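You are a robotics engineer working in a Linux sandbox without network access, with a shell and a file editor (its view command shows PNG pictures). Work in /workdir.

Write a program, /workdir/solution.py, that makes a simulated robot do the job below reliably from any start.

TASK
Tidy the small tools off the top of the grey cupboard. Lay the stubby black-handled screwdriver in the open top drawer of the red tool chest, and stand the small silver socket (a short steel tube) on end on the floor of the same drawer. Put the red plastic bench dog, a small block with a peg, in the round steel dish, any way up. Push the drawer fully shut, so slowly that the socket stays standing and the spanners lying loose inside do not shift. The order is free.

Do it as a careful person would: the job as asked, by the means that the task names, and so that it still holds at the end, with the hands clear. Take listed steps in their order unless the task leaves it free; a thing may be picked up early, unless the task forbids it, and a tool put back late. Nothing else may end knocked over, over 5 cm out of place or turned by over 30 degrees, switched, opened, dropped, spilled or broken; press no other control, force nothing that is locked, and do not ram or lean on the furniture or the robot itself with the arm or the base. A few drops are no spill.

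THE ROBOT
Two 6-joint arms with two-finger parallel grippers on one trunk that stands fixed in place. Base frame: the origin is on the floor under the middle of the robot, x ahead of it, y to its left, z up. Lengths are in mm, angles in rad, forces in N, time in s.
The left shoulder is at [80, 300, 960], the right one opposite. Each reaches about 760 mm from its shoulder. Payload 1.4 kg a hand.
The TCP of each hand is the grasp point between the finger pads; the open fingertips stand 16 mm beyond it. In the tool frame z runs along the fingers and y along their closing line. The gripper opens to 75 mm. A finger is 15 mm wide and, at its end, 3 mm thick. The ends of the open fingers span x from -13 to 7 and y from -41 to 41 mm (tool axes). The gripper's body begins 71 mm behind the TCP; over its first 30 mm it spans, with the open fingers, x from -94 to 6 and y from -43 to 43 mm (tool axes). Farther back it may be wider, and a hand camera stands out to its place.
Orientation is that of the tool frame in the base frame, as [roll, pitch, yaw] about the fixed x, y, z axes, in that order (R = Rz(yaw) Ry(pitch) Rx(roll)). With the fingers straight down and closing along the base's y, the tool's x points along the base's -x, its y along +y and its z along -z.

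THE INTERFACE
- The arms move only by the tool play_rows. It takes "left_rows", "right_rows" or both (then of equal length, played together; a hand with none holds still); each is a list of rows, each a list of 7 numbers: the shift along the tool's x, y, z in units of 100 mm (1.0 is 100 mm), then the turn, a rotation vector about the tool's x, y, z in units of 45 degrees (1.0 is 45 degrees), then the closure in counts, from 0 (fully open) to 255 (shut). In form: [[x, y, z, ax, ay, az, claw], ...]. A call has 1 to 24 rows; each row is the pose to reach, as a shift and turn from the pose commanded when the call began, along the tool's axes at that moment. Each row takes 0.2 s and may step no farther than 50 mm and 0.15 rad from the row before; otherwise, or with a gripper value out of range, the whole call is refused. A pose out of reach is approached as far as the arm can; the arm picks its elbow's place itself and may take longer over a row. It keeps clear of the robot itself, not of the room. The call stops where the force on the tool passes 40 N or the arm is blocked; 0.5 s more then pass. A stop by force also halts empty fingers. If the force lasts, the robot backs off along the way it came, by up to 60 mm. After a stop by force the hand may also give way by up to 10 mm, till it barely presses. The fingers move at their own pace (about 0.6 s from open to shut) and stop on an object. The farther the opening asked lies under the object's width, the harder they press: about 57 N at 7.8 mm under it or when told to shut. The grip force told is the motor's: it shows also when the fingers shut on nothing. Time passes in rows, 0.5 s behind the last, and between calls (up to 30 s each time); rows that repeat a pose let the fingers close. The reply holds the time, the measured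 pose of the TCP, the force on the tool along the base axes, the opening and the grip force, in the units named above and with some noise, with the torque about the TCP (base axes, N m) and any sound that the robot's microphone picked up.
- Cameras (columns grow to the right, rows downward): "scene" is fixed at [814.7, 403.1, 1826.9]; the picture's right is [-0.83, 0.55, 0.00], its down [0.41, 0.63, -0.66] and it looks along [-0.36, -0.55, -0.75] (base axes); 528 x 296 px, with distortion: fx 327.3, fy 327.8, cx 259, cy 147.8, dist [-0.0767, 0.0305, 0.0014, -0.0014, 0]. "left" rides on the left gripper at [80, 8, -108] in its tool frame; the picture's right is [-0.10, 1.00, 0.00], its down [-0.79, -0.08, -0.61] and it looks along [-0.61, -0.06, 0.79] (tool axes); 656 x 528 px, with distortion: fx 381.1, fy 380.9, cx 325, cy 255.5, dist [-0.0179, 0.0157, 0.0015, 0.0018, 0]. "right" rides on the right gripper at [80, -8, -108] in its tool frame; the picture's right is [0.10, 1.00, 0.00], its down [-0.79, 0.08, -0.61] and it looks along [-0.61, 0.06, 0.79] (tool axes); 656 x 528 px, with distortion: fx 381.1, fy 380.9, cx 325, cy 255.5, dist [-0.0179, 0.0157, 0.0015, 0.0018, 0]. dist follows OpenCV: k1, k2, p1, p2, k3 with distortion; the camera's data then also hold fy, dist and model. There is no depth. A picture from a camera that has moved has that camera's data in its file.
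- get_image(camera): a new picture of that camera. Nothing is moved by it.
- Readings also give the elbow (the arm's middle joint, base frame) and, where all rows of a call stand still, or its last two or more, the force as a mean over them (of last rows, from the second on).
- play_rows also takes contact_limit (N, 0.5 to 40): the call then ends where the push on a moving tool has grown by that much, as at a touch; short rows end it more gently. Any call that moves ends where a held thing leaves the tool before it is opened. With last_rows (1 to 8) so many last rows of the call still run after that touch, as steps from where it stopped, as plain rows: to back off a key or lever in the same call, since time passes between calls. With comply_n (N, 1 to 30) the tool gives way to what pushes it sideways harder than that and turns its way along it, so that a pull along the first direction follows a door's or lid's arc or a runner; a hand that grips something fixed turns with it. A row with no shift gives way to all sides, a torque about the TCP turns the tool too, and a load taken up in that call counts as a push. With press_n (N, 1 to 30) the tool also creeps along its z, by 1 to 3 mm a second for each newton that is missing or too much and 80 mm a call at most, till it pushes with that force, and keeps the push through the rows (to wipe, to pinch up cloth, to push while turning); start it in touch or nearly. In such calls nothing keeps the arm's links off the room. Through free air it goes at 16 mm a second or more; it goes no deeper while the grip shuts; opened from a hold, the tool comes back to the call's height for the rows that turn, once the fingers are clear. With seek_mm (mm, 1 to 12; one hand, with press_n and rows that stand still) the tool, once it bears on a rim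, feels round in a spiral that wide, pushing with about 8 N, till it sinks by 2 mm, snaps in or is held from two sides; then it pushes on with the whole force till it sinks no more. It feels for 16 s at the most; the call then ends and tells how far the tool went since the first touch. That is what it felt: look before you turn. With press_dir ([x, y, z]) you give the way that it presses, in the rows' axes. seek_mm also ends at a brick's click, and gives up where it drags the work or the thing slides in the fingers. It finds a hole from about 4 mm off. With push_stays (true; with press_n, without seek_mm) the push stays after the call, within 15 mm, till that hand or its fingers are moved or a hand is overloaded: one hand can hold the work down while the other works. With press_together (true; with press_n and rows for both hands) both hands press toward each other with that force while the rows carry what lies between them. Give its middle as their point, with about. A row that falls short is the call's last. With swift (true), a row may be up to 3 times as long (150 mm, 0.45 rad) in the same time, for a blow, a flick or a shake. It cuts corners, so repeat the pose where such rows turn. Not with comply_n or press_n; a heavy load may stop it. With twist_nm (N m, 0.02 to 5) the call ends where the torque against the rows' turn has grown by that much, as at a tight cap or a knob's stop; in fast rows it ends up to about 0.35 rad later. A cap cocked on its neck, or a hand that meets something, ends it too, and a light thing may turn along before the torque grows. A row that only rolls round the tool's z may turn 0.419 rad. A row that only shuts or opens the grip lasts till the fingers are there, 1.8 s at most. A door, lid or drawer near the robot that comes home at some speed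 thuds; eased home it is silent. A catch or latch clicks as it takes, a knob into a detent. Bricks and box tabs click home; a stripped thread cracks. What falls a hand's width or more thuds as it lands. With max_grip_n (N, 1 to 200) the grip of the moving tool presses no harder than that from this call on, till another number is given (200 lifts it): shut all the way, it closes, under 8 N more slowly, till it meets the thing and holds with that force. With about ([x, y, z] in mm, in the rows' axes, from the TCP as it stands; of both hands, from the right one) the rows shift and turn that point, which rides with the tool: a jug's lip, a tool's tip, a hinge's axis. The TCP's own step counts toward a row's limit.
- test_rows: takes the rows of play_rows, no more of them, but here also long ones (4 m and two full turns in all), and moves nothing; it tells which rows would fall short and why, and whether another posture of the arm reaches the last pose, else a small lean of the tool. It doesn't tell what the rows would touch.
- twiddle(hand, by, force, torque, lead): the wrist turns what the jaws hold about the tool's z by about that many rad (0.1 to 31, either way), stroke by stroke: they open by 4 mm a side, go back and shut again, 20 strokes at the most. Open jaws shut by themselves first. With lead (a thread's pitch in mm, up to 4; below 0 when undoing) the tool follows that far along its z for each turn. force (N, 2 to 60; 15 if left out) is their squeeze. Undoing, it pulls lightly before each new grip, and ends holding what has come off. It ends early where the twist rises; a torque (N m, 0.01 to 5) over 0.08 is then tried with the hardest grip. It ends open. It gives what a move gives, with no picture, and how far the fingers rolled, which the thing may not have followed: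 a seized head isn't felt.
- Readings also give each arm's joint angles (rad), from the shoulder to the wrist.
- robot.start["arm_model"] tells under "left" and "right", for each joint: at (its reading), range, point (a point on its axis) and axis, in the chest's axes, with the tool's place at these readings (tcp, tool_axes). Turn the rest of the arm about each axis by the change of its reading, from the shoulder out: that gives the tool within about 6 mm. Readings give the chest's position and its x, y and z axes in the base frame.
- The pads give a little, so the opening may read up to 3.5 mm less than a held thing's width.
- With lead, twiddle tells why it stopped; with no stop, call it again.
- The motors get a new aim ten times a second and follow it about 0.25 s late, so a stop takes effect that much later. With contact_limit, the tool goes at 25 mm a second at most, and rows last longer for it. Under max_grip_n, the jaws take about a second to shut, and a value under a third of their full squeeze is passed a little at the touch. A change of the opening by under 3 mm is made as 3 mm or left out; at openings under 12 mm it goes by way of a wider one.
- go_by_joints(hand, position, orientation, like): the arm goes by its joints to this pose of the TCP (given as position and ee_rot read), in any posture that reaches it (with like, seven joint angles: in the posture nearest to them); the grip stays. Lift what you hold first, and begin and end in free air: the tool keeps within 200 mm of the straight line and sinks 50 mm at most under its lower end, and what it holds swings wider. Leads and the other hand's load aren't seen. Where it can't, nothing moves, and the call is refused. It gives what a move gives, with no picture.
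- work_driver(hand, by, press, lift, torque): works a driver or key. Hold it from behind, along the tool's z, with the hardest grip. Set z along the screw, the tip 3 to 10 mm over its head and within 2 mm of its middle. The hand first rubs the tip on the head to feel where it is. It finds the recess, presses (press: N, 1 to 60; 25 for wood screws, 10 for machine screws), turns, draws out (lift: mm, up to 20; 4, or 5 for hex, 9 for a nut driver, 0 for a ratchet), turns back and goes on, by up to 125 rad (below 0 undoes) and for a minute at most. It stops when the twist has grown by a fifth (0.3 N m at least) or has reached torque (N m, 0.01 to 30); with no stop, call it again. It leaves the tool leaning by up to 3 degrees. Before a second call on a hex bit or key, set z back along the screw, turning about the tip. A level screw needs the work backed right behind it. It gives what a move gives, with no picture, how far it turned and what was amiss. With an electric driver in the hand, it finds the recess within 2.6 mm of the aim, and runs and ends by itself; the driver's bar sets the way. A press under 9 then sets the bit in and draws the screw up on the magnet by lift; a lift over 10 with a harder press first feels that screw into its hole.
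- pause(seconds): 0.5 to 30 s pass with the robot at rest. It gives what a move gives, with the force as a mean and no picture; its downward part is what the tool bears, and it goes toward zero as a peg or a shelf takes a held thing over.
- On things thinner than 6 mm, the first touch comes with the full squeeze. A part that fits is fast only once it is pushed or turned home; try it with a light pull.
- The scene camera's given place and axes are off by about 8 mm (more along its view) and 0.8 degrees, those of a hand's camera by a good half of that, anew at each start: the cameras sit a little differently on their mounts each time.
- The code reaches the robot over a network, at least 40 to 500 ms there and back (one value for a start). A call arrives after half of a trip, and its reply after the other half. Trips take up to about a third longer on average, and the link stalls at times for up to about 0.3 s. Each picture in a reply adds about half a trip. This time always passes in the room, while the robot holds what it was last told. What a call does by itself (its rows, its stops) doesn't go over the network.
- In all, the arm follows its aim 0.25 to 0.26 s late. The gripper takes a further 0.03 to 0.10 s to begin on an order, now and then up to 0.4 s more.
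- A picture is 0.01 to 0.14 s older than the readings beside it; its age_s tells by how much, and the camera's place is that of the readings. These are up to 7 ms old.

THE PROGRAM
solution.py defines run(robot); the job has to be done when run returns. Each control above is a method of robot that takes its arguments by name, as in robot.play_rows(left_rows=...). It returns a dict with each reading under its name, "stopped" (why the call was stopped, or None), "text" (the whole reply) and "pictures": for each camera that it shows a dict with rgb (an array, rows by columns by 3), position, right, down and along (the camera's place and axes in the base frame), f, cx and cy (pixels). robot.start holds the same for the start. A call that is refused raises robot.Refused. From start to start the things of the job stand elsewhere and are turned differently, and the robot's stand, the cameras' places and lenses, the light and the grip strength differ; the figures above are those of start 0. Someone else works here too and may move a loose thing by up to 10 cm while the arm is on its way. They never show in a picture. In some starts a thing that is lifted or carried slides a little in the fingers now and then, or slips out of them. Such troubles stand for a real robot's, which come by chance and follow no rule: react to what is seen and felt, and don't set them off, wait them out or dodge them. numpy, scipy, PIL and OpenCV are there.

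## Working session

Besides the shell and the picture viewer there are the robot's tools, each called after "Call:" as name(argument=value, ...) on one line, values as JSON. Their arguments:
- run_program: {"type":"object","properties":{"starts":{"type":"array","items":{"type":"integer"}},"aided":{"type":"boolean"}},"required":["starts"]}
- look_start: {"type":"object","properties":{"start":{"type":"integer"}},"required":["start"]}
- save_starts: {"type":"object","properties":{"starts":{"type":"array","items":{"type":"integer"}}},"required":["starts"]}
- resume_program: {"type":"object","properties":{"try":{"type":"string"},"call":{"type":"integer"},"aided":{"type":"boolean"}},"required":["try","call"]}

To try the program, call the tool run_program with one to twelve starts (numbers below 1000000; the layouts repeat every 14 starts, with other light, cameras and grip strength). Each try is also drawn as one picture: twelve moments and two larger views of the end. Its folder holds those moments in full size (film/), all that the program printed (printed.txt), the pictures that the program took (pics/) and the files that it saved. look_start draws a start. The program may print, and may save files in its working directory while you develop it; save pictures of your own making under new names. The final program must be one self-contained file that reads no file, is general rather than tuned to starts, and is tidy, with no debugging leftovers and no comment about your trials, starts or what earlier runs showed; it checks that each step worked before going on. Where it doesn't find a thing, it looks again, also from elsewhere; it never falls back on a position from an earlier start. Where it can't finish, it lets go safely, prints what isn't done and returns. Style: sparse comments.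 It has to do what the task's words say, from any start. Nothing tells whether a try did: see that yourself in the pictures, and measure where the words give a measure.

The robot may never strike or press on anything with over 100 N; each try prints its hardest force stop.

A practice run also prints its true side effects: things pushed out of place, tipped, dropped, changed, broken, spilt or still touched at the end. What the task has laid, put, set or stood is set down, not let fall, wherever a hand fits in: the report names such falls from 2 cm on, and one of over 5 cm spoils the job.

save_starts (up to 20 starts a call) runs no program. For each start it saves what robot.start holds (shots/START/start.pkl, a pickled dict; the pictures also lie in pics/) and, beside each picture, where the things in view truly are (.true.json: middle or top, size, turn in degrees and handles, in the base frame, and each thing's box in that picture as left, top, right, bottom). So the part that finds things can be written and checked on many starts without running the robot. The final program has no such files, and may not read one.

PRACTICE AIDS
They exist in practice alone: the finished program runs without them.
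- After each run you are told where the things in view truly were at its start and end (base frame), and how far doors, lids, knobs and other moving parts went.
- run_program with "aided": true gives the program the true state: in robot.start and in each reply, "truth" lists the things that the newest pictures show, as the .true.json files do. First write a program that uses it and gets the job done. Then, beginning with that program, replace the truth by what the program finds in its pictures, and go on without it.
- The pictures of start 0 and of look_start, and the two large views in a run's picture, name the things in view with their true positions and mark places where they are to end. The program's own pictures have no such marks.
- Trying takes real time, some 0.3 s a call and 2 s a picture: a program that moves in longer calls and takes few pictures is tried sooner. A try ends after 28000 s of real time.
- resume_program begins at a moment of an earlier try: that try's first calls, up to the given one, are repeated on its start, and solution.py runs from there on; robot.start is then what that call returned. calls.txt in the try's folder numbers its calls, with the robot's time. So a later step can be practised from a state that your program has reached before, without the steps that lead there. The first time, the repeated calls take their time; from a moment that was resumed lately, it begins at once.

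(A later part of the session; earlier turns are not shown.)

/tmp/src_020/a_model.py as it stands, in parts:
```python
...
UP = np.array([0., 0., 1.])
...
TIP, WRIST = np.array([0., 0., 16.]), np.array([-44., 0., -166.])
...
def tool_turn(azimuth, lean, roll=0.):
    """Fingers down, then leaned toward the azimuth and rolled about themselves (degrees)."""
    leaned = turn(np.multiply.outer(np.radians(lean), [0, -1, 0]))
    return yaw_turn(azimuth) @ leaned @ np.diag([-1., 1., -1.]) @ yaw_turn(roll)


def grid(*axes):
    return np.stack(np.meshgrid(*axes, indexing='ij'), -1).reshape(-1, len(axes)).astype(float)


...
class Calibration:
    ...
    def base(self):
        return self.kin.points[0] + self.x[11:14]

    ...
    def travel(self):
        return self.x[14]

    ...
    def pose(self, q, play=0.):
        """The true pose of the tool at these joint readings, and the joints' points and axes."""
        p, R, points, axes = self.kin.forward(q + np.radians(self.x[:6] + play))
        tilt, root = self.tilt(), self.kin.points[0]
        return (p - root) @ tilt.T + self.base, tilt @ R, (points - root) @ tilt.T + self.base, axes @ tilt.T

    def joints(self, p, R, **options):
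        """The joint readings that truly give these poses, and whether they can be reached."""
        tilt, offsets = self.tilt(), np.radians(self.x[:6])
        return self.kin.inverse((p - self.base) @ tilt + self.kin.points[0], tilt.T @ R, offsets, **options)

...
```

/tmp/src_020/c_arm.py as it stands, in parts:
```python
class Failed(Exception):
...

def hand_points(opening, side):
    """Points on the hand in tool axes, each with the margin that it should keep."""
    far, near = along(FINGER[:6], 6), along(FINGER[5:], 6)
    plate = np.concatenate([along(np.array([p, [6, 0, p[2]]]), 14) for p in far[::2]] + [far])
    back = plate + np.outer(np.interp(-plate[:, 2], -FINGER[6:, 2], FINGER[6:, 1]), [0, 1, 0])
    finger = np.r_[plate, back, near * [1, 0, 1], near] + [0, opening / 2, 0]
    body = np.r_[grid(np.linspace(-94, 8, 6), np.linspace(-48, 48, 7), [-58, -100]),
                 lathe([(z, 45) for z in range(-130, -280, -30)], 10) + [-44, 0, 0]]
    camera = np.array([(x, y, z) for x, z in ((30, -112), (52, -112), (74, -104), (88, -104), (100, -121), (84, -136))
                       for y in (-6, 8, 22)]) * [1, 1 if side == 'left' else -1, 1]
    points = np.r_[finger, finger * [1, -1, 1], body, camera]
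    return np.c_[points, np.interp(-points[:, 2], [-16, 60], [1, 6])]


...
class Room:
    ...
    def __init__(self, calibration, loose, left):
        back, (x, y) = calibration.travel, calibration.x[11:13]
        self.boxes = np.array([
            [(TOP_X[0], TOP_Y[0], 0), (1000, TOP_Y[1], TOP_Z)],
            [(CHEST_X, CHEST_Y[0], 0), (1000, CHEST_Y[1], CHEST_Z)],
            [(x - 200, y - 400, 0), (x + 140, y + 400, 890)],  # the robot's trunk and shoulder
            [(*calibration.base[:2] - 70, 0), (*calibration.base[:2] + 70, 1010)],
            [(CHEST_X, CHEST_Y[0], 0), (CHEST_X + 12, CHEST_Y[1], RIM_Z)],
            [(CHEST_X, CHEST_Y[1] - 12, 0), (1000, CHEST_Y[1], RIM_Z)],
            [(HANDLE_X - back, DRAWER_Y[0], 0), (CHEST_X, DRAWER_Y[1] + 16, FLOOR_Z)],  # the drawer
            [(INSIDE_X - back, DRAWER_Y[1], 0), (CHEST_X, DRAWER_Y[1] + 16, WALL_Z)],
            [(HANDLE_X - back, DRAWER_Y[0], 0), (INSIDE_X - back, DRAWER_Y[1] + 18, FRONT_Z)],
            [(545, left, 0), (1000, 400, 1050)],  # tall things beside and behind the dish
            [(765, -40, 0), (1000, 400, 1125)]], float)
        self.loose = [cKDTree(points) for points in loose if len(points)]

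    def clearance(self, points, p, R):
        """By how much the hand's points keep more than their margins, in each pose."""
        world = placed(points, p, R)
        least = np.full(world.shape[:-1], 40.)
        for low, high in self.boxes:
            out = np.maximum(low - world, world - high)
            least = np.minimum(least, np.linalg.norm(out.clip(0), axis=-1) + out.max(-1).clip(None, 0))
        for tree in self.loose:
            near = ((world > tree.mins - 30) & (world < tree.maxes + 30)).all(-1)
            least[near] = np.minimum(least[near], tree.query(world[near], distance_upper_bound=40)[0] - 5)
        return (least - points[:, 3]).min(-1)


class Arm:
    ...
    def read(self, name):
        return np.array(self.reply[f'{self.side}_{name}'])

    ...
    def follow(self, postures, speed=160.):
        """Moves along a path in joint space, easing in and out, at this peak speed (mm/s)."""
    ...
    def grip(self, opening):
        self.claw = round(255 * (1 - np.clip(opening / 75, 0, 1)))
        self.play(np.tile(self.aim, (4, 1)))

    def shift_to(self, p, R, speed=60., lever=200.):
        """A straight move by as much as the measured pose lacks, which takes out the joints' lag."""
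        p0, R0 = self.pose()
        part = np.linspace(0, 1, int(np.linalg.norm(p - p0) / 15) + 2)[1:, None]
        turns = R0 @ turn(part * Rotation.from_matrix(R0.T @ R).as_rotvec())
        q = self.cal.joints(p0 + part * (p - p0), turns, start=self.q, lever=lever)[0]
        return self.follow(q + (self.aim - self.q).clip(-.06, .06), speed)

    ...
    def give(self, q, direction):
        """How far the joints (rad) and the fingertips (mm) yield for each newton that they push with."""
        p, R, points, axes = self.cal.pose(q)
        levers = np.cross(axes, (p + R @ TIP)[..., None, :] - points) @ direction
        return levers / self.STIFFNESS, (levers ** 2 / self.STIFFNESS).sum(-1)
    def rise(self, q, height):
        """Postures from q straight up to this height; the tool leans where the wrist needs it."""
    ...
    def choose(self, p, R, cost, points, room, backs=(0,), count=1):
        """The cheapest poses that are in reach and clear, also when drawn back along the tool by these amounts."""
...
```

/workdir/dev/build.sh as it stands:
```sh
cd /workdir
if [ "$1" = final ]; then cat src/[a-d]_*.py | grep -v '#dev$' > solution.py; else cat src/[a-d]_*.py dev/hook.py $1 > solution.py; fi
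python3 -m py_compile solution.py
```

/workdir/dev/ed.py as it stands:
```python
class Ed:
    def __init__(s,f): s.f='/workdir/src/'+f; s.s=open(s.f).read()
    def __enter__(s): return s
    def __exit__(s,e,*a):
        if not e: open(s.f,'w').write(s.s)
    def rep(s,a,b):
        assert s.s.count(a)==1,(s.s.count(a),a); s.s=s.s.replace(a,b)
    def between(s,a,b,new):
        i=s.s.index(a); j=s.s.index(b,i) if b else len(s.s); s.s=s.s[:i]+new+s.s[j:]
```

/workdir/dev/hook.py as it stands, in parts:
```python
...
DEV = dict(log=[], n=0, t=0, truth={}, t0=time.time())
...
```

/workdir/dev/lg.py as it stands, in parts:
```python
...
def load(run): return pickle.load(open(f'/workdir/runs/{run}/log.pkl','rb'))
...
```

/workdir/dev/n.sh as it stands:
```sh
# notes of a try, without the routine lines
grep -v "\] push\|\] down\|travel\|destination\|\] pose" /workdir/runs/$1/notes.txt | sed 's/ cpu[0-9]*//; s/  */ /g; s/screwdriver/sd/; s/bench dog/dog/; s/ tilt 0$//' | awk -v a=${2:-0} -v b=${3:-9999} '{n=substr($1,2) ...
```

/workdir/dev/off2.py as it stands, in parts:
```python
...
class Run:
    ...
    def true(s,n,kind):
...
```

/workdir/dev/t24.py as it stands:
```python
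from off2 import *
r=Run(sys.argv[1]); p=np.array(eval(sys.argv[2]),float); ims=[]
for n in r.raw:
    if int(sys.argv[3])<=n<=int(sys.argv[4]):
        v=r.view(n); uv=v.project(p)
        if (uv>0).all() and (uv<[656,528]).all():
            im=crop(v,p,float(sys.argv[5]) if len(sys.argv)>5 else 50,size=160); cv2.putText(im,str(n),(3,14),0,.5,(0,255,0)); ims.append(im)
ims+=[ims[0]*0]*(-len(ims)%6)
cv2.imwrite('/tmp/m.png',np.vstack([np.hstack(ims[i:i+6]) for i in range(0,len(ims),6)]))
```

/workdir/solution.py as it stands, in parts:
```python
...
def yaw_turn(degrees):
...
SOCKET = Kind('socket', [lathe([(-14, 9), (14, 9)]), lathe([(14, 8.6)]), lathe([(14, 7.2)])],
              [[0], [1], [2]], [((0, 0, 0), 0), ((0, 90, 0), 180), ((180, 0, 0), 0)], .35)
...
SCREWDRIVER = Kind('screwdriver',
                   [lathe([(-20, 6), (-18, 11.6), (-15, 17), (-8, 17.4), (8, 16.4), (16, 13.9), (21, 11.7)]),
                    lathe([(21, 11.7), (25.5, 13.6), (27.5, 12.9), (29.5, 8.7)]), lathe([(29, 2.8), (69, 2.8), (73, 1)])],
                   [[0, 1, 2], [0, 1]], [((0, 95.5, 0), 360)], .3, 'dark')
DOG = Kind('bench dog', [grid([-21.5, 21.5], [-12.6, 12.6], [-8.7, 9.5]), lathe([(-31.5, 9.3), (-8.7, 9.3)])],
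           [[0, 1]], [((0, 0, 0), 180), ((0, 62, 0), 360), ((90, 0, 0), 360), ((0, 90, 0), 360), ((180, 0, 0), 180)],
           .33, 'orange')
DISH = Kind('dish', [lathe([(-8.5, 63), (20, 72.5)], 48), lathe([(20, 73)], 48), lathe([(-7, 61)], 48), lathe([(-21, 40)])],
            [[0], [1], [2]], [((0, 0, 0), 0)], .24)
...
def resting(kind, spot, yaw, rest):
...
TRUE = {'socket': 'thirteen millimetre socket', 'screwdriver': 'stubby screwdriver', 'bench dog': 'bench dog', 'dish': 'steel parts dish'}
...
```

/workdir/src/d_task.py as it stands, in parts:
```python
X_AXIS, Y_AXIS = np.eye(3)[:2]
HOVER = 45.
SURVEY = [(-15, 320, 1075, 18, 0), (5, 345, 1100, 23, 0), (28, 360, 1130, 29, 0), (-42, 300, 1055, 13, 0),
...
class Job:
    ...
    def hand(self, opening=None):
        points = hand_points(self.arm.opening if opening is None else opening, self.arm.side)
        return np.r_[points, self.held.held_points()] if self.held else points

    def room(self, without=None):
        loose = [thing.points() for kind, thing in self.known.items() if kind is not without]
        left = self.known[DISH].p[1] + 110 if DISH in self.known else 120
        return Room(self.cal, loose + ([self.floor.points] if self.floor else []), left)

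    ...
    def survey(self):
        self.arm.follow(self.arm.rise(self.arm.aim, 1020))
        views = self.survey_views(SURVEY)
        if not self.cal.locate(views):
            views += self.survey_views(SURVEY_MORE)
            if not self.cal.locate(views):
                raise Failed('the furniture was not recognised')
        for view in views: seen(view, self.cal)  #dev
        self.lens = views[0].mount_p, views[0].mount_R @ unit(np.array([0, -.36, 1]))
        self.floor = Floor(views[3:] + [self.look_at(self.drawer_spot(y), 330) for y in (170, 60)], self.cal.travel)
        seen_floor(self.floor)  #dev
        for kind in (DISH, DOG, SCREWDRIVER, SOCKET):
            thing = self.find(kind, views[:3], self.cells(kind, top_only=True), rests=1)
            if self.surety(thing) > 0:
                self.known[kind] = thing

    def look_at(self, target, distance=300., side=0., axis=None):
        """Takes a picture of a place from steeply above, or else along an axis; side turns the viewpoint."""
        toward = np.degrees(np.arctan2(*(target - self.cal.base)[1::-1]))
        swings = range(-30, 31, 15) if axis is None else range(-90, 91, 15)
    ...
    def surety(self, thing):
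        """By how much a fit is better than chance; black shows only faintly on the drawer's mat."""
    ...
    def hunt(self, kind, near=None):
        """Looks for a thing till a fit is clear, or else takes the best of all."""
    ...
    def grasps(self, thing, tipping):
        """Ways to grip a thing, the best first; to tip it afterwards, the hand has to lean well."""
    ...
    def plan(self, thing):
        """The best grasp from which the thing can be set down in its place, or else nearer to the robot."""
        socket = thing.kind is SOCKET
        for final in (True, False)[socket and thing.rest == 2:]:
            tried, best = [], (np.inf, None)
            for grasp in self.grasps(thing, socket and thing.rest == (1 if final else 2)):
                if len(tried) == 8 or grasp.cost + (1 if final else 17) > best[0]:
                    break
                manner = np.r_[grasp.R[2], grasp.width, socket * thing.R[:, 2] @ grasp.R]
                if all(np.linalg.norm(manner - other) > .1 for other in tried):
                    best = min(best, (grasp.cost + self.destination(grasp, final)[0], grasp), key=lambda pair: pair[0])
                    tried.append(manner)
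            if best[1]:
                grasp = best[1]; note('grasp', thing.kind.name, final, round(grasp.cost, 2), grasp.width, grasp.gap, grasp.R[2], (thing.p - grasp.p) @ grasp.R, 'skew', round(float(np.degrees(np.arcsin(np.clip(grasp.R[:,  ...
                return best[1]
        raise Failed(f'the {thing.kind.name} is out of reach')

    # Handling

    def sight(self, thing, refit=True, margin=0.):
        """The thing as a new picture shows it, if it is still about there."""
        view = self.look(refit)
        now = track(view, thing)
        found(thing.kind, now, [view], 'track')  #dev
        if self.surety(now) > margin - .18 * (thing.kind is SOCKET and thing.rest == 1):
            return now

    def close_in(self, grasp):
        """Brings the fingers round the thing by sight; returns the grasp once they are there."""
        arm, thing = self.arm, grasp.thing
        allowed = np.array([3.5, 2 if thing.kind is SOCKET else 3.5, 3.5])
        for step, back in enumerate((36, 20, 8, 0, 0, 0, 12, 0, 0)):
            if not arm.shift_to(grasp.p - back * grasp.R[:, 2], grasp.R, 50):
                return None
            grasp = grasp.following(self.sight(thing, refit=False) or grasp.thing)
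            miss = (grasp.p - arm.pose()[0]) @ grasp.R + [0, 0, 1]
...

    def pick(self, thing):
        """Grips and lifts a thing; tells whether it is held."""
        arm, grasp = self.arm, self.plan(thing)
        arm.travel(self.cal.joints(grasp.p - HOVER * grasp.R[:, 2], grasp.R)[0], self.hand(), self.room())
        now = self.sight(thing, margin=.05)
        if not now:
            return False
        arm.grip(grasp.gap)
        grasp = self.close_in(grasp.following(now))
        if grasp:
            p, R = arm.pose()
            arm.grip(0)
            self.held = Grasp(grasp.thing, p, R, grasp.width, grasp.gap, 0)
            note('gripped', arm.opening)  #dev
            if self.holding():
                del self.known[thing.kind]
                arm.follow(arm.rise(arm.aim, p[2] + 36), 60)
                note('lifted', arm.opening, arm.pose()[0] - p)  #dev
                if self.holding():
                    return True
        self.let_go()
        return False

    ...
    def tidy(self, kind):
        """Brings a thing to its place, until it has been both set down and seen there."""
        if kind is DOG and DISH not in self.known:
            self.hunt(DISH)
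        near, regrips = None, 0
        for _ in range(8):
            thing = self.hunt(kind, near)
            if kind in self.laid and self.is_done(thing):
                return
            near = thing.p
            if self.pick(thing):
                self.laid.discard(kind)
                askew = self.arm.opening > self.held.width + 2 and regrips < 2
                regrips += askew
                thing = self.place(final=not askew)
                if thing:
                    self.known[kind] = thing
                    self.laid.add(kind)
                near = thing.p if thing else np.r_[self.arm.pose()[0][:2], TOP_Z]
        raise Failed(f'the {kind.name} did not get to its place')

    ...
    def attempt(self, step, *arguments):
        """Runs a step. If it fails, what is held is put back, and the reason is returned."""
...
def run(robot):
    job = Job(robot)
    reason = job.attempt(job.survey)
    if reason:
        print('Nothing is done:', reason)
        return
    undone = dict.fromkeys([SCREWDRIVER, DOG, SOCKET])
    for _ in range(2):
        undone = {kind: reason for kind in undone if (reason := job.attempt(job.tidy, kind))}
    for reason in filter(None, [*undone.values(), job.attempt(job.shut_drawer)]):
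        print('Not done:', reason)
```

```bash
cd /workdir && python3 - <<'E'
import sys; sys.path.insert(0,'dev')
from ed import Ed
with Ed('c_arm.py') as e:
    e.between("    camera = np.array([(x, y, z)","    points = np.r_[finger,",'''    profile = [(30, -112), (52, -112), (74, -104), (88, -104), (100, -121), (84, -136), (100, -136), (100, -151)]
    camera = np.array([(x, y, z) for x, z in profile for y in (-28, -15, -1, 12)])
''')
    e.rep("def hand_points(opening, side):","def hand_points(opening):")
    e.rep('"""Points on the hand in tool axes','"""Points on the right hand in tool axes')
    e.rep("self.loose = [cKDTree(points) for points in loose if len(points)]","self.loose = [(cKDTree(points), berth) for points, berth in loose if len(points)]")
    e.between("        for tree in self.loose:","        return (least",'''        for tree, berth in self.loose:
            near = ((world > tree.mins - 25 - berth) & (world < tree.maxes + 25 + berth)).all(-1)
            least[near] = np.minimum(least[near], tree.query(world[near], distance_upper_bound=35 + berth)[0] - berth)
''')
with Ed('d_task.py') as e:
    e.s=e.s.replace(", self.arm.side)",")")
    e.between("        loose = [thing.points()","        left = ",'''        berths = {SOCKET: 17, DOG: 9}
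        loose = [(thing.points(), berths.get(kind, 5)) for kind, thing in self.known.items() if kind is not without]
''')
    e.rep("([self.floor.points] if self.floor else [])","([(self.floor.points, 5)] if self.floor else [])")
    e.between("    undone = dict.fromkeys","    for reason in filter",'''    for _ in range(2):  # one thing may have been in the way of another
        reasons = [job.attempt(job.tidy, kind) for kind in (SCREWDRIVER, SOCKET, DOG)]
        if not any(reasons):
            break
''')
    e.rep("[*undone.values(), job.attempt(job.shut_drawer)]","reasons + [job.attempt(job.shut_drawer)]")
E
sh dev/build.sh; cat > dev/t26.py <<'E'
import sys,time,glob,pickle,json
sys.path.insert(0,'/workdir/dev'); import cam as _cam
exec(open('/workdir/solution.py').read())
def note(*a): pass
L=_cam.load('006_start15')
class Rb: start=L[0]
class Fl:
    points=np.zeros((0,3))
    def room_at(s,p): return np.minimum(np.minimum(p[...,0]-258,-450-p[...,1]),p[...,1]+686).clip(0)
def layout(k):
    T={}
    for f in glob.glob(f'/workdir/shots/{k}/pics/*.true.json'):
        d=json.load(open(f))
        for t in (d if isinstance(d,list) else d.get('things',d)): T[t['name']]=t
    h=T['top tool chest drawer']['handles'][0]; o=np.array([h[0]-206,h[1]+750,0.])
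    job=Job(Rb); job.cal.x[14]=250; job.cal.x[11:13]=-o[:2]; job.floor=Fl()
    for kind in (DISH,SOCKET,DOG,SCREWDRIVER):
        t=T.get(TRUE[kind.name])
        if not t: continue
        p=np.array(t['centre'])-o
        if kind is SCREWDRIVER: p=p-25.5*yaw_turn(t['yaw'])[:,0]
        job.known[kind]=resting(kind,np.r_[p[:2],900],t['yaw'],0)
    return job
if __name__=='__main__':
  for k in range(int(sys.argv[1]),14,2):
    job=layout(k); s=f'{k}:'
    def best(kind):
        g=job.grasps(job.known[kind],False)
        return f' {kind.name[:3]} '+(f'c{g[0].cost:.1f} w{g[0].width:.0f} lean{np.degrees(np.arccos(-g[0].R[2,2])):.0f}' if g else 'none')
    s+=best(SCREWDRIVER); so=job.known.pop(SOCKET,None); s+=' (free'+best(SCREWDRIVER)+')'; del job.known[SCREWDRIVER]
    if so: job.known[SOCKET]=so; s+=best(SOCKET); del job.known[SOCKET]
    print(s+best(DOG))
E
export OMP_NUM_THREADS=1 OPENBLAS_NUM_THREADS=1; python3 dev/t26.py 0 > /tmp/a & python3 dev/t26.py 1 > /tmp/b; wait; cat /tmp/a /tmp/b | sort -n
```

```text
0: scr c2.4 w34 lean36 (free scr c1.9 w34 lean39) soc c0.1 w18 lean18 ben c0.3 w27 lean18
1: scr c2.0 w34 lean45 (free scr c2.0 w34 lean45) ben c1.2 w43 lean33
2: scr c8.4 w34 lean53 (free scr c6.7 w34 lean54) soc c0.1 w18 lean15 ben c6.1 w27 lean58
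3: scr c5.3 w34 lean45 (free scr c5.3 w34 lean45) soc c0.1 w18 lean12 ben c1.7 w43 lean36
4: scr c2.1 w34 lean51 (free scr c2.1 w34 lean51) soc c0.1 w18 lean12 ben c1.3 w27 lean45
5: scr c2.1 w34 lean36 (free scr c2.1 w34 lean36) soc c0.1 w18 lean12 ben c0.8 w43 lean21
6: scr c7.0 w34 lean28 (free scr c7.0 w34 lean28) soc c0.3 w18 lean27 ben c10.8 w27 lean63
7: scr c1.7 w34 lean24 (free scr c1.7 w34 lean24) ben c2.7 w43 lean51
8: scr c3.2 w34 lean45 (free scr c3.2 w34 lean45) soc c0.1 w18 lean12 ben c0.7 w27 lean36
9: scr c1.1 w34 lean12 (free scr c1.1 w34 lean12) ben c3.8 w27 lean57
10: scr c2.8 w34 lean54 (free scr c2.8 w34 lean54) soc c0.5 w18 lean33 ben c3.8 w27 lean57
11: scr c0.3 w34 lean10 (free scr c0.3 w34 lean10) soc c0.1 w18 lean18 ben c1.3 w27 lean37
12: scr c4.6 w34 lean30 (free scr c4.6 w34 lean30) soc c0.2 w18 lean21 ben c1.6 w43 lean42
13: scr c3.2 w34 lean54 (free scr c3.2 w34 lean54) soc c0.3 w18 lean30 ben c1.7 w27 lean51
```

```bash
cd /workdir && python3 dev/sum.py 020_start102 020_start103 020_start105 020_start107 020_start109 | sed 's/stopped in row [0-9]* (right hand): //g; s/; the commanded pose is no*//g; s/ x[0-9] \[[^]]*\] lift/ lift/g; s/| down x[0-9]* \[[^]]*\] //g; s/  */ /g'
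```

```text
## 020_start102 loc 0.363 96.96 286 | 18 sd 0.60 [706 -290 919] yaw 180 | 18 grasp sd True 1.62 34.3 lean 48 skew 0 | 30 grip 34.7 tr 0.57..0.52 lift 34.7 arr 34.7 | 49 sd 0.28 [419 -588 868] yaw 138 | 51 dog 0.67 [670 -164 930] yaw 165 | 51 grasp dog True 1.42 27 lean 45 skew 0 | 63 grip 27.0 tr 0.58..0.55 lift 27.0 arr 27.0 | tr dish0.35 | 80 dog 0.54 [562 -29.5 944] yaw 24 | 82 socket 0.50 [520 -221 915] | 82 grasp socket True 0.01 18 lean 14 skew 0 | tr 0.05 | 86 socket 0.15 [510 -242 908] yaw 1 rest 1 | 90 socket 0.61 [568 -289 913] | 92 grasp socket True 0.23 18 lean 22 skew 0 | 104 grip 15.8 tr 0.59..0.51 lift 15.8 arr 15.8 | 124 socket 0.51 [347 -634 865] | 143 handle 27.0 | 154 TEXT heard: click | end 165 286s cpu47
## 020_start103 loc 0.366 104 274 | 19 sd 0.59 [655 -93.4 918] yaw 349 | 19 grasp sd True 1.99 34.3 lean 36 skew -15 | 31 grip 36.2 tr 0.60..0.53 lift 36.2 arr 36.1 | 49 sd 0.25 [405 -582 871] yaw 303 | 52 dog 0.61 [549 -66.8 931] yaw 116 | 52 grasp dog True 1.08 43 lean 33 skew 0 | tr 0.08 | 56 dog | 60 dog 0.65 [550 -123 915] yaw 124 rest 2 | 60 grasp dog True 2.39 43 lean 39 skew 0 | 72 grip 44.1 tr 0.62..0.58 lift 44.1 arr 44.1 | tr dish0.29 | 90 dog 0.47 [631 85.9 925] yaw 122 rest 2 | 92 socket 0.43 [519 -326 913] | 92 grasp socket True 0.17 18 lean 8 skew 0 | 104 grip 17.8 tr 0.41..0.40 lift 17.8 arr 17.7 | 125 socket 0.48 [295 -736 865] | 144 handle 27.5 | 157 TEXT heard: click | end 167 322s cpu48
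## 020_start105 loc 0.374 109 288 | 18 sd 0.52 [584 -296 919] yaw 110 | 18 grasp sd True 0.86 34.3 lean 24 skew 0 | 30 grip 34.8 tr 0.48..0.44 lift 34.8 arr 34.5 | 48 sd 0.30 [394 -511 868] yaw 191 | 51 dog 0.67 [716 -60. 933] yaw 131 | 51 grasp dog True 2.69 43 lean 54 skew 0 | tr 0.13 | 55 dog 0.26 [684 -38.1 914] yaw 32 rest 2 | 59 dog 0.59 [641 -49.5 934] yaw 131 | 59 grasp dog True 3.29 27 lean 39 skew 15 | 71 grip 27.2 tr 0.66..0.63 lift 27.2 arr 27.2 | tr dish0.43 | 91 dog 0.55 [561 52.9 940] yaw 225 rest 1 | 93 socket 0.50 [538 -101 912] | 93 grasp socket True 0.17 18 lean 14 skew 0 | 105 grip 18.0 tr 0.44..0.43 lift 18.0 arr 18.0 | 126 socket 0.49 [380 -643 865] | 145 handle 26.2 | 153 TEXT heard: click | end 164 328s cpu62
## 020_start107 loc 0.323 112 219 | 16 dish 0.39 [575 91. 921] | 16 dog 0.35 [704 11.1 931] yaw 171 | 16 socket 0.32 [579 -96.4 913] | 18 sd 0.54 [569 -308 918] yaw 163 | 18 grasp sd True 0.47 34.3 lean 11 skew 0 | tr 0.11 | 22 sd 0.55 [624 -306 920] yaw 162 | 26 sd 0.43 [626 -305 920] yaw 162 | 26 grasp sd True 0.41 34.3 lean 22 skew 0 | 38 grip 35.1 tr 0.56..0.49 lift 35.1 arr 35.1 | 57 sd 0.32 [408 -503 868] yaw 181 | 60 dog 0.66 [700 4.9 930] yaw -7 | 60 grasp dog True 3.89 27 lean 57 skew 7 | 72 grip 27.0 tr 0.59..0.59 lift 27.0 arr 27.0 | tr dish0.27 | 94 dog 0.52 [565 88.1 943] yaw 38 | 98 socket 0.44 [564 -104 917] | 100 grasp socket True 0.06 18 lean 22 skew 0 | 112 grip 15.9 tr 0.41..0.36 lift 15.9 arr 15.9 | 131 socket 0.54 [357 -586 866] | 154 handle 26.2 | 162 TEXT heard: click | end 173 304s cpu53
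## 020_start109 loc 0.317 124 215 | 18 sd 0.48 [518 -285 918] yaw 277 | 18 grasp sd True 0.41 34.3 lean 8 skew -1 | 30 grip 34.7 tr 0.51..0.46 lift 34.7 arr 34.6 | 47 sd 0.32 [371 -515 869] yaw 12 | 49 dog 0.68 [585 -87. 931] yaw 68 | 49 grasp dog True 2.4 27 lean 54 skew 0 | 61 grip 27.0 tr 0.53..0.45 lift 27.0 arr 27.0 | tr dish0.27 | 78 dog 0.63 [632 64.2 945] yaw 15 | 80 socket 0.59 [517 -152 914] | 80 grasp socket True 0.07 18 lean 22 skew 0 | tr 0.03 | 84 socket 0.27 [544 -183 909] yaw 95 rest 1 | 88 socket 0.67 [537 -206 912] | 90 grasp socket True 0.27 18 lean 22 skew 0 | 102 grip 18.2 tr 0.62..0.53 lift 18.2 arr 18.2 | 121 socket 0.54 [395 -598 863] | 141 handle 26.0 | 150 TEXT heard: click | end 161 301s cpu64
```

```bash
cd /workdir && python3 dev/sum.py 016_start6 | cut -c1-1200; sed -n '88,100p' runs/016_start6/calls.txt | tr '\n' ';'
```

```text
## 016_start6 loc 0.326 131 228 | 18 sd 0.53 [642 -239 920] yaw 82 err [-0.5 -0.9 2.5] | 18 grasp sd True 5.71 34.3 lean 31 skew -16 | 33 grip 37.0 tr 0.64..0.61 x5 [-1.9 -1.23 3.18] lift 37.0 arr 35.4 | down x5 [-0.1 0.9 0.5] | 55 sd 0.53 [546 -270 919] yaw 315 err [-5. -1.9 0.9] | 55 grasp sd True 0.8 34.3 lean 24 skew 0 | 69 grip 34.6 tr 0.61..0.58 x5 [0.98 0.36 0.69] lift 34.6 arr 34.0 | down x5 [0.3 1. -0.7] | 88 sd 0.31 [384 -611 868] yaw 324 err [-1.2 -1. -2.7] | 88 sd 0.34 [379 -741 869] yaw 343 err [-1.9 -124 -1.8] | 90 sd 0.34 [380 -611 869] yaw 327 err [-4.6 -0.3 -2.] | 90 sd 0.34 [305 -563 868] yaw 5 err [-75.2 64.1 -2.6] | 93 dish 0.37 [657 26.4 924] err [-1.8 1.4 3.8] | 93 dish 0.37 [657 26.4 924] err [-1.8 1.4 3.8] | 95 dog 0.60 [761 -115 933] yaw 27 err [5.4 1.6 2.] | 95 grasp dog True 13.63 27 lean 67 skew -30 | tr 0.20 | 99 dog 0.52 [761 -89.6 922] yaw 31 rest 2 err [-36.2 -26.3 5.9] tilt 61 | 99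 FAILED the dog is out of reach | 101 socket 0.57 [582 -198 912] err [-0. -1.2 -1.2] | 101 grasp socket True 0.44 18 lean 30 skew 0 | 113 grip 15.9 tr 0.63..0.56 x4 [-2.35 0.44 0.87] lift 15.9 arr 15.9 | down x4 [0.2 -6.9 1.1] | 131 socket 0.49 [389 -641 866] err [-0.9 -0.
88 186.5 s get_image;89 193.8 s play_rows;90 194.0 s get_image;91 208.5 s play_rows;92 212.8 s play_rows;93 212.9 s get_image;94 216.3 s play_rows;95 216.4 s get_image;96 232.8 s play_rows;97 232.9 s get_image;98 236.6 s play_rows;99 236.7 s get_image;100 248.0 s play_rows;
```

```bash
cd /workdir && python3 - <<'E'
import sys; sys.path.insert(0,'dev')
from ed import Ed
with Ed('d_task.py') as e:
    e.rep('''                return best[1]
        raise Failed(f'the {thing.kind.name} is out of reach')
''','''                return best[1]

    def plan_drag(self, thing):
        """A pose with the shut fingertips on top of a far thing, and a free way back from there."""
        room, hand, points = self.room(thing.kind), hand_points(0), thing.points()
        crest = points[points[:, 2] > points[:, 2].max() - 3].mean(0)
        outward = (crest - self.cal.base)[:2]
        toward = np.degrees(np.arctan2(*outward[::-1]))
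        swing, lean, roll, beyond = grid([-10, 0, 10], range(45, 82, 3), range(-90, 91, 30), range(-12, 9, 4)).T
        R = tool_turn(toward + swing, lean, roll)
        p = crest + np.outer(beyond, yaw_turn(toward)[:, 0]) - R @ TIP
        chosen = self.arm.choose(p, R, lean / 20 + (8 - beyond) / 3, hand, room, count=20)
        for side, (_, k, _) in itertools.product((0, -25, 25, -50, 50), chosen):
            way = np.outer(np.arange(0, -91, -10), yaw_turn(toward + side)[:, 0])
            upper = (points[points[:, 2] > thing.ground + 8] - p[k]) @ R[k]
            both = np.r_[hand, np.c_[upper, np.zeros(len(upper))]]
            if np.linalg.norm(outward) > 600 and room.clearance(both, p[k] + way, R[k]).min() > -3:
                note('drag', thing.kind.name, round(np.linalg.norm(outward)), swing[k], lean[k], roll[k], beyond[k], side)  #dev
                return p[k] + way, R[k]
        raise Failed(f'the {thing.kind.name} is out of reach')
''')
    e.rep('''    def pick(self, thing):
        """Grips and lifts a thing; tells whether it is held."""
        arm, grasp = self.arm, self.plan(thing)
''','''    def drag(self, thing):
        """Draws a thing that is too far off to be gripped nearer, under a light press of the fingertips."""
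        arm, (way, R) = self.arm, self.plan_drag(thing)
        arm.travel(arm.rise(self.cal.joints(way[0], R)[0], way[0, 2] + 40)[-1], self.hand(), self.room())
        arm.shift_to(way[0] + 25 * UP, R, lever=100.)
        now = self.sight(thing, margin=.05)
        if now:
            arm.grip(0)
            path = self.cal.joints(way + now.p - thing.p, np.tile(R, (len(way), 1, 1)), start=arm.q, lever=100.)[0]
            path += (arm.aim - arm.q).clip(-.06, .06)
            pressing = path + 2 * arm.give(path, -UP)[0]
            if arm.follow(pressing[:1], 40):
                note('pressed', arm.pose()[0] - way[0], arm.read('force'), self.sight(now, False) and 0)  #dev
                arm.follow(pressing, 30)
                note('dragged', arm.pose()[0] - way[0], arm.read('force'), self.sight(now, False) and 0)  #dev
            arm.follow(arm.rise(arm.q, way[0, 2] + 70), 60)
            arm.grip(75)

    def pick(self, grasp):
        """Grips and lifts a thing; tells whether it is held."""
        arm, thing = self.arm, grasp.thing
''')
    e.rep('''            near = thing.p
            if self.pick(thing):
''','''            near, grasp = thing.p, self.plan(thing)
            if not grasp:
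                self.drag(thing)
            elif self.pick(grasp):
''')
    e.rep('''            if self.surety(thing) > 0:
                self.known[kind] = thing
''','''            if self.surety(thing) > 0:
                self.known[kind] = thing
        for kind in (DISH, DOG, SOCKET):
            if kind not in self.known:
                self.attempt(self.hunt, kind)
''')
E
(head -5 dev/onlysock.py; cat <<'E'
def _run(robot):
    job = Job(robot); job.arm.grip(75); job.survey(); print(job.attempt(job.tidy, DOG))
E
) > dev/onlydog.py; sh dev/build.sh dev/onlydog.py; cat > dev/t27.py <<'E'
from t26 import *
import t26
t26.note=print
job=layout(6); del job.known[SCREWDRIVER], job.known[SOCKET], job.known[DOG]
u=yaw_turn(15)[:,0]
for kind,rest in ((DOG,0),(DOG,1),(DOG,2),(SCREWDRIVER,0),(SOCKET,1)):
    for r in (690,750,770,790,810):
        th=resting(kind,np.r_[job.cal.base[:2],900]+r*u,20,rest)
        try: job.plan_drag(th)
        except Failed as e: print(r,rest,e)
E
cd dev; python3 t27.py
```

```text
drag bench dog 690 10.0 51.0 -90.0 8.0 0
drag bench dog 750 -10.0 69.0 90.0 8.0 0
drag bench dog 770 10.0 75.0 -90.0 8.0 0
drag bench dog 790 10.0 78.0 -90.0 -4.0 0
810 0 the bench dog is out of reach
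drag bench dog 687 10.0 51.0 -90.0 8.0 0
drag bench dog 747 -10.0 69.0 90.0 8.0 0
drag bench dog 767 10.0 78.0 -90.0 8.0 0
drag bench dog 787 10.0 81.0 -90.0 4.0 0
810 1 the bench dog is out of reach
drag bench dog 690 0.0 51.0 90.0 8.0 0
drag bench dog 750 -10.0 66.0 90.0 8.0 0
drag bench dog 770 10.0 69.0 -90.0 4.0 0
790 2 the bench dog is out of reach
810 2 the bench dog is out of reach
drag screwdriver 686 0.0 51.0 90.0 8.0 0
drag screwdriver 746 10.0 69.0 -90.0 8.0 0
drag screwdriver 766 -10.0 72.0 90.0 8.0 0
drag screwdriver 786 -10.0 75.0 90.0 -4.0 0
810 0 the screwdriver is out of reach
drag socket 695 10.0 51.0 -90.0 8.0 0
drag socket 755 -10.0 63.0 90.0 4.0 0
drag socket 775 -10.0 66.0 90.0 -8.0 0
790 1 the socket is out of reach
810 1 the socket is out of reach
```

Call:
resume_program(try="016_start6", call=98, aided=true)

```text
start 6: the program ran to its end; ended at 421 s after 75 calls; force stops 0; side effects: none; picture: runs/021_start6/film.png
truly, at the start (base frame, mm): thirteen millimetre socket middle [582.0, -147.0, 914.0], turned 15.0 degrees; top tool chest drawer inside top [459.0, -700.0, 852.0], turned -90.0 degrees; stubby screwdriver middle [646.0, -163.0, 916.0], turned 83.0 degrees; bench dog middle [756.0, -67.0, 920.0], turned -156.0 degrees; steel parts dish middle [659.0, 75.0, 921.0], turned 93.0 degrees; top tool chest drawer middle [369.0, -700.0, 872.0], slid to 250.0 (shut 0.0, open 375.0); ten millimetre spanner middle [329.0, -499.0, 855.0], turned -5.0 degrees; measuring jug middle [688.0, 290.0, 972.0], turned -120.0 degrees; twelve millimetre spanner middle [409.0, -650.0, 856.0], turned -179.0 degrees; left cupboard door middle [507.0, 245.0, 470.0], turned to 0.0 degrees (shut 0.0, open 105.0); fourteen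 millimetre spanner middle [409.0, -735.0, 856.0], turned -180.0 degrees; motor oil bottle middle [828.0, 350.0, 1011.0], turned -90.0 degrees
truly, at the end (base frame, mm): thirteen millimetre socket middle [582.0, -147.0, 914.0], turned 15.0 degrees; top tool chest drawer inside top [459.0, -700.0, 852.0], turned -90.0 degrees; stubby screwdriver middle [406.0, -575.0, 869.0], turned -35.0 degrees; bench dog middle [799.0, -14.0, 917.0], turned -151.0 degrees; steel parts dish middle [659.0, 75.0, 921.0], turned 92.0 degrees; top tool chest drawer middle [369.0, -700.0, 872.0], slid to 250.0 (shut 0.0, open 375.0); ten millimetre spanner middle [329.0, -499.0, 855.0], turned -5.0 degrees; measuring jug middle [688.0, 290.0, 972.0], turned -120.0 degrees; bottom third parts cabinet drawer middle [863.0, -138.0, 1229.0], slid to 0.0 (shut 0.0, open 125.0); bottom right parts cabinet drawer middle [863.0, -235.0, 1229.0], slid to 0.0 (shut 0.0, open 125.0); bottom second parts cabinet drawer middle [863.0, -41.0, 1229.0], slid to 0.0 (shut 0.0, open 125.0); third third parts cabinet drawer middle [863.0, -138.0, 1302.0], slid to 0.0 (shut 0.0, open 125.0); third right parts cabinet drawer middle [863.0, -235.0, 1302.0], slid to 0.0 (shut 0.0, open 125.0); third second parts cabinet drawer middle [863.0, -41.0, 1302.0], slid to 0.0 (shut 0.0, open 125.0); bottom left parts cabinet drawer middle [863.0, 56.0, 1229.0], slid to 0.0 (shut 0.0, open 125.0); shop towel middle [677.0, -551.0, 961.0], its own corners [[814.0, -396.0, 961.0], [533.0, -413.0, 961.0], [545.0, -697.0, 962.0], [826.0, -680.0, 961.0]], 100% lying open
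truly, parts that move: top tool chest drawer slides from 0 (shut) to 375 (open) mm: 250 at the start, 250 to 250 on the way, 250 at the end; left cupboard door turns from 0 (shut) to 105 (open) degrees: 0 at the start, 0 to 0 on the way, 0 at the end; bottom right parts cabinet drawer slides from 0 (shut) to 125 (open) mm: 0 at the start, 0 to 0 on the way, 0 at the end; bottom third parts cabinet drawer slides from 0 (shut) to 125 (open) mm: 0 at the start, 0 to 0 on the way, 0 at the end; bottom second parts cabinet drawer slides from 0 (shut) to 125 (open) mm: 0 at the start, 0 to 0 on the way, 0 at the end; third right parts cabinet drawer slides from 0 (shut) to 125 (open) mm: 0 at the start, 0 to 0 on the way, 0 at the end; third third parts cabinet drawer slides from 0 (shut) to 125 (open) mm: 0 at the start, 0 to 0 on the way, 0 at the end; third second parts cabinet drawer slides from 0 (shut) to 125 (open) mm: 0 at the start, 0 to 0 on the way, 0 at the end
the bench dog is out of reach
```

```bash
cd /workdir && sh dev/n.sh 021_start6 0 999 150; cd dev;  python3 t24.py 021_start6 "[785,-72,920]" 17 80 70
```

```text
[13 255s] located 0.3286802574552816 131.76073691792982 226.47967810205054 [ 0.16 0.12 -0.12 -1.4 0.51 1.03 0.31 -0.37 0.06 0. -0.6 -5.01 -49.72 1.75 
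[17 264s] found dish 0.46 [652.9 20.4 923.7] yaw 0 rest 0 err [-6.1 -4.6 2.7]
[17 264s] found dog 0.40 [777.8 -76. 928.8] yaw 27 rest 0 err [-10.2 -7. 0.8] tilt 61
[17 264s] found sd 0.33 [819.4 247.3 917.2] yaw 173 rest 0 err [388.2 875.4 45.8]
[17 264s] found socket 0.68 [ 580.5 -197.7 914.4] yaw 0 rest 0 err [-1.5 -0.7 0.3]
[20 284s] found dog 0.57 [789.2 -71.7 924.2] yaw 216 rest 1 err [9.1 3. 2. ] tilt 61
[24 291s] found dog 0.59 [787.6 -72.6 924.5] yaw 216 rest 1 err [7.5 2.1 2.3] tilt 61
[24 291s] drag dog 787 -10.0 72.0 90.0 -12.0 50
[28 307s] track dog 0.50 [785.1 -70.3 926.7] yaw 216 rest 1 err [4.9 4.4 4.5] tilt 61
[31 312s] track dog 0.26 [785.9 -68.1 925.7] yaw 216 rest 1 err [0.7 4.6 3.6] tilt 60
[31 312s] pressed [ -5.03 0.16 -18.66] [5.8 2.6 0.2] None
[34 319s] track dog 0.30 [786.6 -80.9 921.5] yaw 216 rest 1 err [ 5.5 -5.2 -5.6] tilt 90
[34 319s] dragged [-40.71 -79.8 -37.56] [ 7.2 3.1 -1.5] None
[39 332s] found dog 0.64 [786.2 -71.6 921.9] yaw 214 rest 3 err [ 6.4 4.5 -0.1] tilt 90
[43 338s] found dog 0.67 [782.9 -74.1 924.5] yaw 209 rest 3 err [3.6 1.2 2.5] tilt 90
[43 338s] drag dog 779 10.0 72.0 -60.0 -12.0 0
[46 352s] track dog 0.62 [780.5 -70.1 928.5] yaw 209 rest 3 err [1.1 5.2 6.5] tilt 90
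[49 357s] track dog 0.63 [779.5 -69.4 929.3] yaw 209 rest 3 err [0.1 5.9 7.3] tilt 90
[49 357s] pressed [ -7.44 1.9 -14.81] [-4.8 -0.6 0.8] 0
[52 365s] track dog 0.66 [783.3 -72.9 925.8] yaw 209 rest 3 err [3.9 2.4 3.8] tilt 90
[52 365s] dragged [-91.43 -30.53 -31.95] [ 5.7 1.4 -1.8] 0
[56 375s] found dog 0.63 [786.6 -74.1 922.6] yaw 213 rest 3 err [6.9 1.8 0.6] tilt 90
[56 375s] drag dog 783 -10.0 72.0 90.0 -8.0 50
[60 390s] track dog 0.58 [784.6 -74.3 924.7] yaw 213 rest 3 err [4.9 1.7 2.7] tilt 90
[63 395s] track dog 0.12 [786.3 -68.9 920.1] yaw 213 rest 3 err [-3.5 1.1 3.1] tilt 61
[63 395s] pressed [ -7.03 -5.32 -33.46] [5.3 2.4 0. ] None
[66 402s] track dog 0.07 [784.4 -72.3 930.4] yaw 213 rest 3 err [-5.4 -2.3 13.4] tilt 61
[66 402s] dragged [-40.71 -86.97 -35.66] [ 8.1 1.7 -0.1] None
[71 414s] found dog 0.56 [800.7 -63.4 923.8] yaw 214 rest 1 err [9.8 6.1 1.7] tilt 61
[75 420s] found dog 0.60 [795.8 -67.1 925.5] yaw 208 rest 1 err [5.4 1.4 3.4] tilt 61
[75 420s] FAILED the dog is out of reach
[75 420s] end
```

View /tmp/m.png

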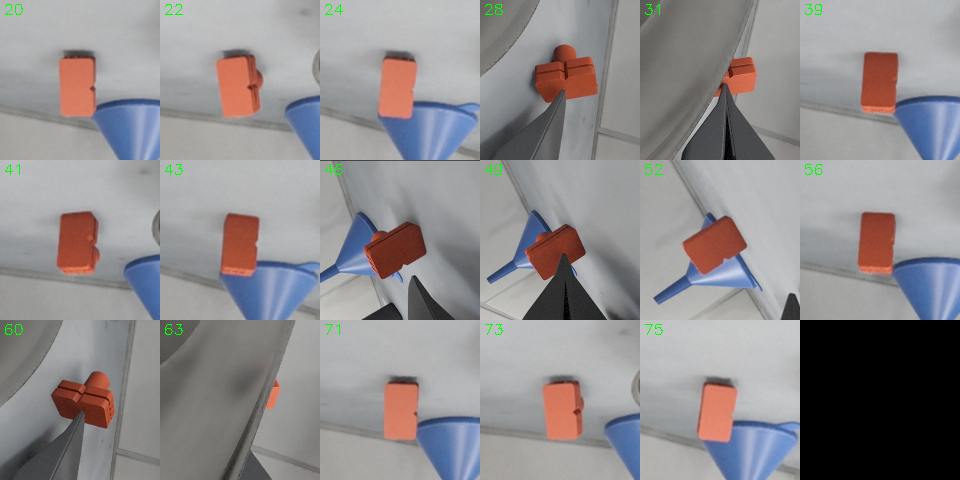

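```bash
cd /workdir && sed -i 's/range(-90, 91, 30), range(-12, 9, 4)).T/range(-90, 91, 30), (0, 4, 8, 12)).T/; s|lean / 20 + (8 - beyond) / 3|lean / 20 + (12 - beyond) / 4|; s/np.linalg.norm(outward) > 600 and/np.linalg.norm(outward) > FAR and/; s/^HOVER = 45.$/HOVER, FAR = 45., 600./' src/d_task.py && cat > dev/dragtest.py <<'E'
FAR = 0
def _run(robot):
    job = Job(robot); job.survey()
    for kind in (SCREWDRIVER, DOG, DOG):
        th = job.hunt(kind); a = DEV['truth'][TRUE[kind.name]]
        r = job.attempt(job.drag, th); job.hunt(kind); b = DEV['truth'][TRUE[kind.name]]
        print(kind.name, th.rest, r, np.subtract(b['centre'], a['centre']), b['tilt'], end='; ')
E
sh dev/build.sh dev/dragtest.py
```

```text
(no output)
```

Call:
run_program(starts=[6,13], aided=true)

```text
start 6: the program ran to its end; ended at 155 s after 71 calls; force stops 0; side effects: none; picture: runs/022_start6/film.png
truly, at the start (base frame, mm): thirteen millimetre socket middle [582.0, -147.0, 914.0], turned 15.0 degrees; top tool chest drawer inside top [459.0, -700.0, 852.0], turned -90.0 degrees; stubby screwdriver middle [646.0, -163.0, 916.0], turned 83.0 degrees; bench dog middle [756.0, -67.0, 920.0], turned -156.0 degrees; steel parts dish middle [659.0, 75.0, 921.0], turned 93.0 degrees; top tool chest drawer middle [369.0, -700.0, 872.0], slid to 250.0 (shut 0.0, open 375.0); ten millimetre spanner middle [329.0, -499.0, 855.0], turned -5.0 degrees; measuring jug middle [688.0, 290.0, 972.0], turned -120.0 degrees; twelve millimetre spanner middle [409.0, -650.0, 856.0], turned -179.0 degrees; left cupboard door middle [507.0, 245.0, 470.0], turned to 0.0 degrees (shut 0.0, open 105.0); fourteen millimetre spanner middle [409.0, -735.0, 856.0],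 turned -180.0 degrees; motor oil bottle middle [828.0, 350.0, 1011.0], turned -90.0 degrees
truly, at the end (base frame, mm): thirteen millimetre socket middle [580.0, -150.0, 914.0], turned 19.0 degrees; top tool chest drawer inside top [459.0, -700.0, 852.0], turned -90.0 degrees; stubby screwdriver middle [648.0, -151.0, 916.0], turned 93.0 degrees; bench dog middle [712.0, -57.0, 913.0], turned -23.0 degrees; steel parts dish middle [659.0, 75.0, 921.0], turned 93.0 degrees; top tool chest drawer middle [369.0, -700.0, 872.0], slid to 250.0 (shut 0.0, open 375.0); ten millimetre spanner middle [329.0, -499.0, 855.0], turned -5.0 degrees; measuring jug middle [688.0, 290.0, 972.0], turned -120.0 degrees; bottom right parts cabinet drawer middle [863.0, -235.0, 1229.0], slid to 0.0 (shut 0.0, open 125.0); bottom third parts cabinet drawer middle [863.0, -138.0, 1229.0], slid to 0.0 (shut 0.0, open 125.0); bottom second parts cabinet drawer middle [863.0, -41.0, 1229.0], slid to 0.0 (shut 0.0, open 125.0); third right parts cabinet drawer middle [863.0, -235.0, 1302.0], slid to 0.0 (shut 0.0, open 125.0); third third parts cabinet drawer middle [863.0, -138.0, 1302.0], slid to 0.0 (shut 0.0, open 125.0); shop towel middle [677.0, -551.0, 961.0], its own corners [[814.0, -396.0, 961.0], [533.0, -413.0, 961.0], [545.0, -697.0, 962.0], [826.0, -680.0, 961.0]], 100% lying open; third second parts cabinet drawer middle [863.0, -41.0, 1302.0], slid to 0.0 (shut 0.0, open 125.0); bottom left parts cabinet drawer middle [863.0, 56.0, 1229.0], slid to 0.0 (shut 0.0, open 125.0)
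truly, parts that move: top tool chest drawer slides from 0 (shut) to 375 (open) mm: 250 at the start, 250 to 250 on the way, 250 at the end; left cupboard door turns from 0 (shut) to 105 (open) degrees: 0 at the start, 0 to 0 on the way, 0 at the end; bottom right parts cabinet drawer slides from 0 (shut) to 125 (open) mm: 0 at the start, 0 to 0 on the way, 0 at the end; bottom third parts cabinet drawer slides from 0 (shut) to 125 (open) mm: 0 at the start, 0 to 0 on the way, 0 at the end; bottom second parts cabinet drawer slides from 0 (shut) to 125 (open) mm: 0 at the start, 0 to 0 on the way, 0 at the end; third right parts cabinet drawer slides from 0 (shut) to 125 (open) mm: 0 at the start, 0 to 0 on the way, 0 at the end; third third parts cabinet drawer slides from 0 (shut) to 125 (open) mm: 0 at the start, 0 to 0 on the way, 0 at the end; third second parts cabinet drawer slides from 0 (shut) to 125 (open) mm: 0 at the start, 0 to 0 on the way, 0 at the end
screwdriver 0 None [ 2. 13.  0.] 0; bench dog 0 None [-14.  -3.  -3.] 60; bench dog 1 None [-30.  13.  -4.] 90;

start 13: the program ran to its end; ended at 147 s after 71 calls; force stops 0; side effects: none; picture: runs/022_start13/film.png
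truly, at the start (base frame, mm): thirteen millimetre socket middle [607.0, -189.0, 914.0], turned 161.0 degrees; top tool chest drawer inside top [509.0, -700.0, 852.0], turned -90.0 degrees; stubby screwdriver middle [699.0, -218.0, 916.0], turned -153.0 degrees; bench dog middle [663.0, -76.0, 920.0], turned -144.0 degrees; steel parts dish middle [661.0, 65.0, 921.0], turned -95.0 degrees; top tool chest drawer middle [419.0, -700.0, 872.0], slid to 250.0 (shut 0.0, open 375.0); ten millimetre spanner middle [484.0, -448.0, 855.0], turned -3.0 degrees; measuring jug middle [688.0, 268.0, 972.0], turned -120.0 degrees; twelve millimetre spanner middle [459.0, -650.0, 856.0], turned -179.0 degrees; shop towel middle [727.0, -551.0, 961.0], its own corners [[864.0, -396.0, 961.0], [583.0, -413.0, 961.0], [595.0, -697.0, 962.0], [876.0, -680.0, 961.0]], 100% lying open; fourteen millimetre spanner middle [459.0, -735.0, 856.0], turned -180.0 degrees; left cupboard door middle [557.0, 245.0, 470.0], turned to 0.0 degrees (shut 0.0, open 105.0)
truly, at the end (base frame, mm): thirteen millimetre socket middle [601.0, -190.0, 914.0], turned 161.0 degrees; top tool chest drawer inside top [509.0, -700.0, 852.0], turned -90.0 degrees; stubby screwdriver middle [692.0, -216.0, 916.0], turned -146.0 degrees; bench dog middle [619.0, -100.0, 920.0], turned 28.0 degrees; steel parts dish middle [661.0, 65.0, 921.0], turned -95.0 degrees; top tool chest drawer middle [419.0, -700.0, 872.0], slid to 250.0 (shut 0.0, open 375.0); ten millimetre spanner middle [484.0, -448.0, 855.0], turned -3.0 degrees; measuring jug middle [688.0, 268.0, 972.0], turned -120.0 degrees; bottom right parts cabinet drawer middle [913.0, -235.0, 1229.0], slid to 0.0 (shut 0.0, open 125.0); left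 cupboard door middle [557.0, 245.0, 470.0], turned to 0.0 degrees (shut 0.0, open 105.0); bottom third parts cabinet drawer middle [913.0, -138.0, 1229.0], slid to 0.0 (shut 0.0, open 125.0)
truly, parts that move: top tool chest drawer slides from 0 (shut) to 375 (open) mm: 250 at the start, 250 to 250 on the way, 250 at the end; left cupboard door turns from 0 (shut) to 105 (open) degrees: 0 at the start, 0 to 0 on the way, 0 at the end; bottom right parts cabinet drawer slides from 0 (shut) to 125 (open) mm: 0 at the start, 0 to 0 on the way, 0 at the end; bottom third parts cabinet drawer slides from 0 (shut) to 125 (open) mm: 0 at the start, 0 to 0 on the way, 0 at the end; bottom second parts cabinet drawer slides from 0 (shut) to 125 (open) mm: 0 at the start, 0 to 0 on the way, 0 at the end; third right parts cabinet drawer slides from 0 (shut) to 125 (open) mm: 0 at the start, 0 to 0 on the way, 0 at the end; third third parts cabinet drawer slides from 0 (shut) to 125 (open) mm: 0 at the start, 0 to 0 on the way, 0 at the end; third second parts cabinet drawer slides from 0 (shut) to 125 (open) mm: 0 at the start, 0 to 0 on the way, 0 at the end
screwdriver 0 None [-7.  2.  0.] 22; bench dog 0 None [-18. -12.  -3.] 60; bench dog 1 None [-26. -12.   3.] 180;
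```

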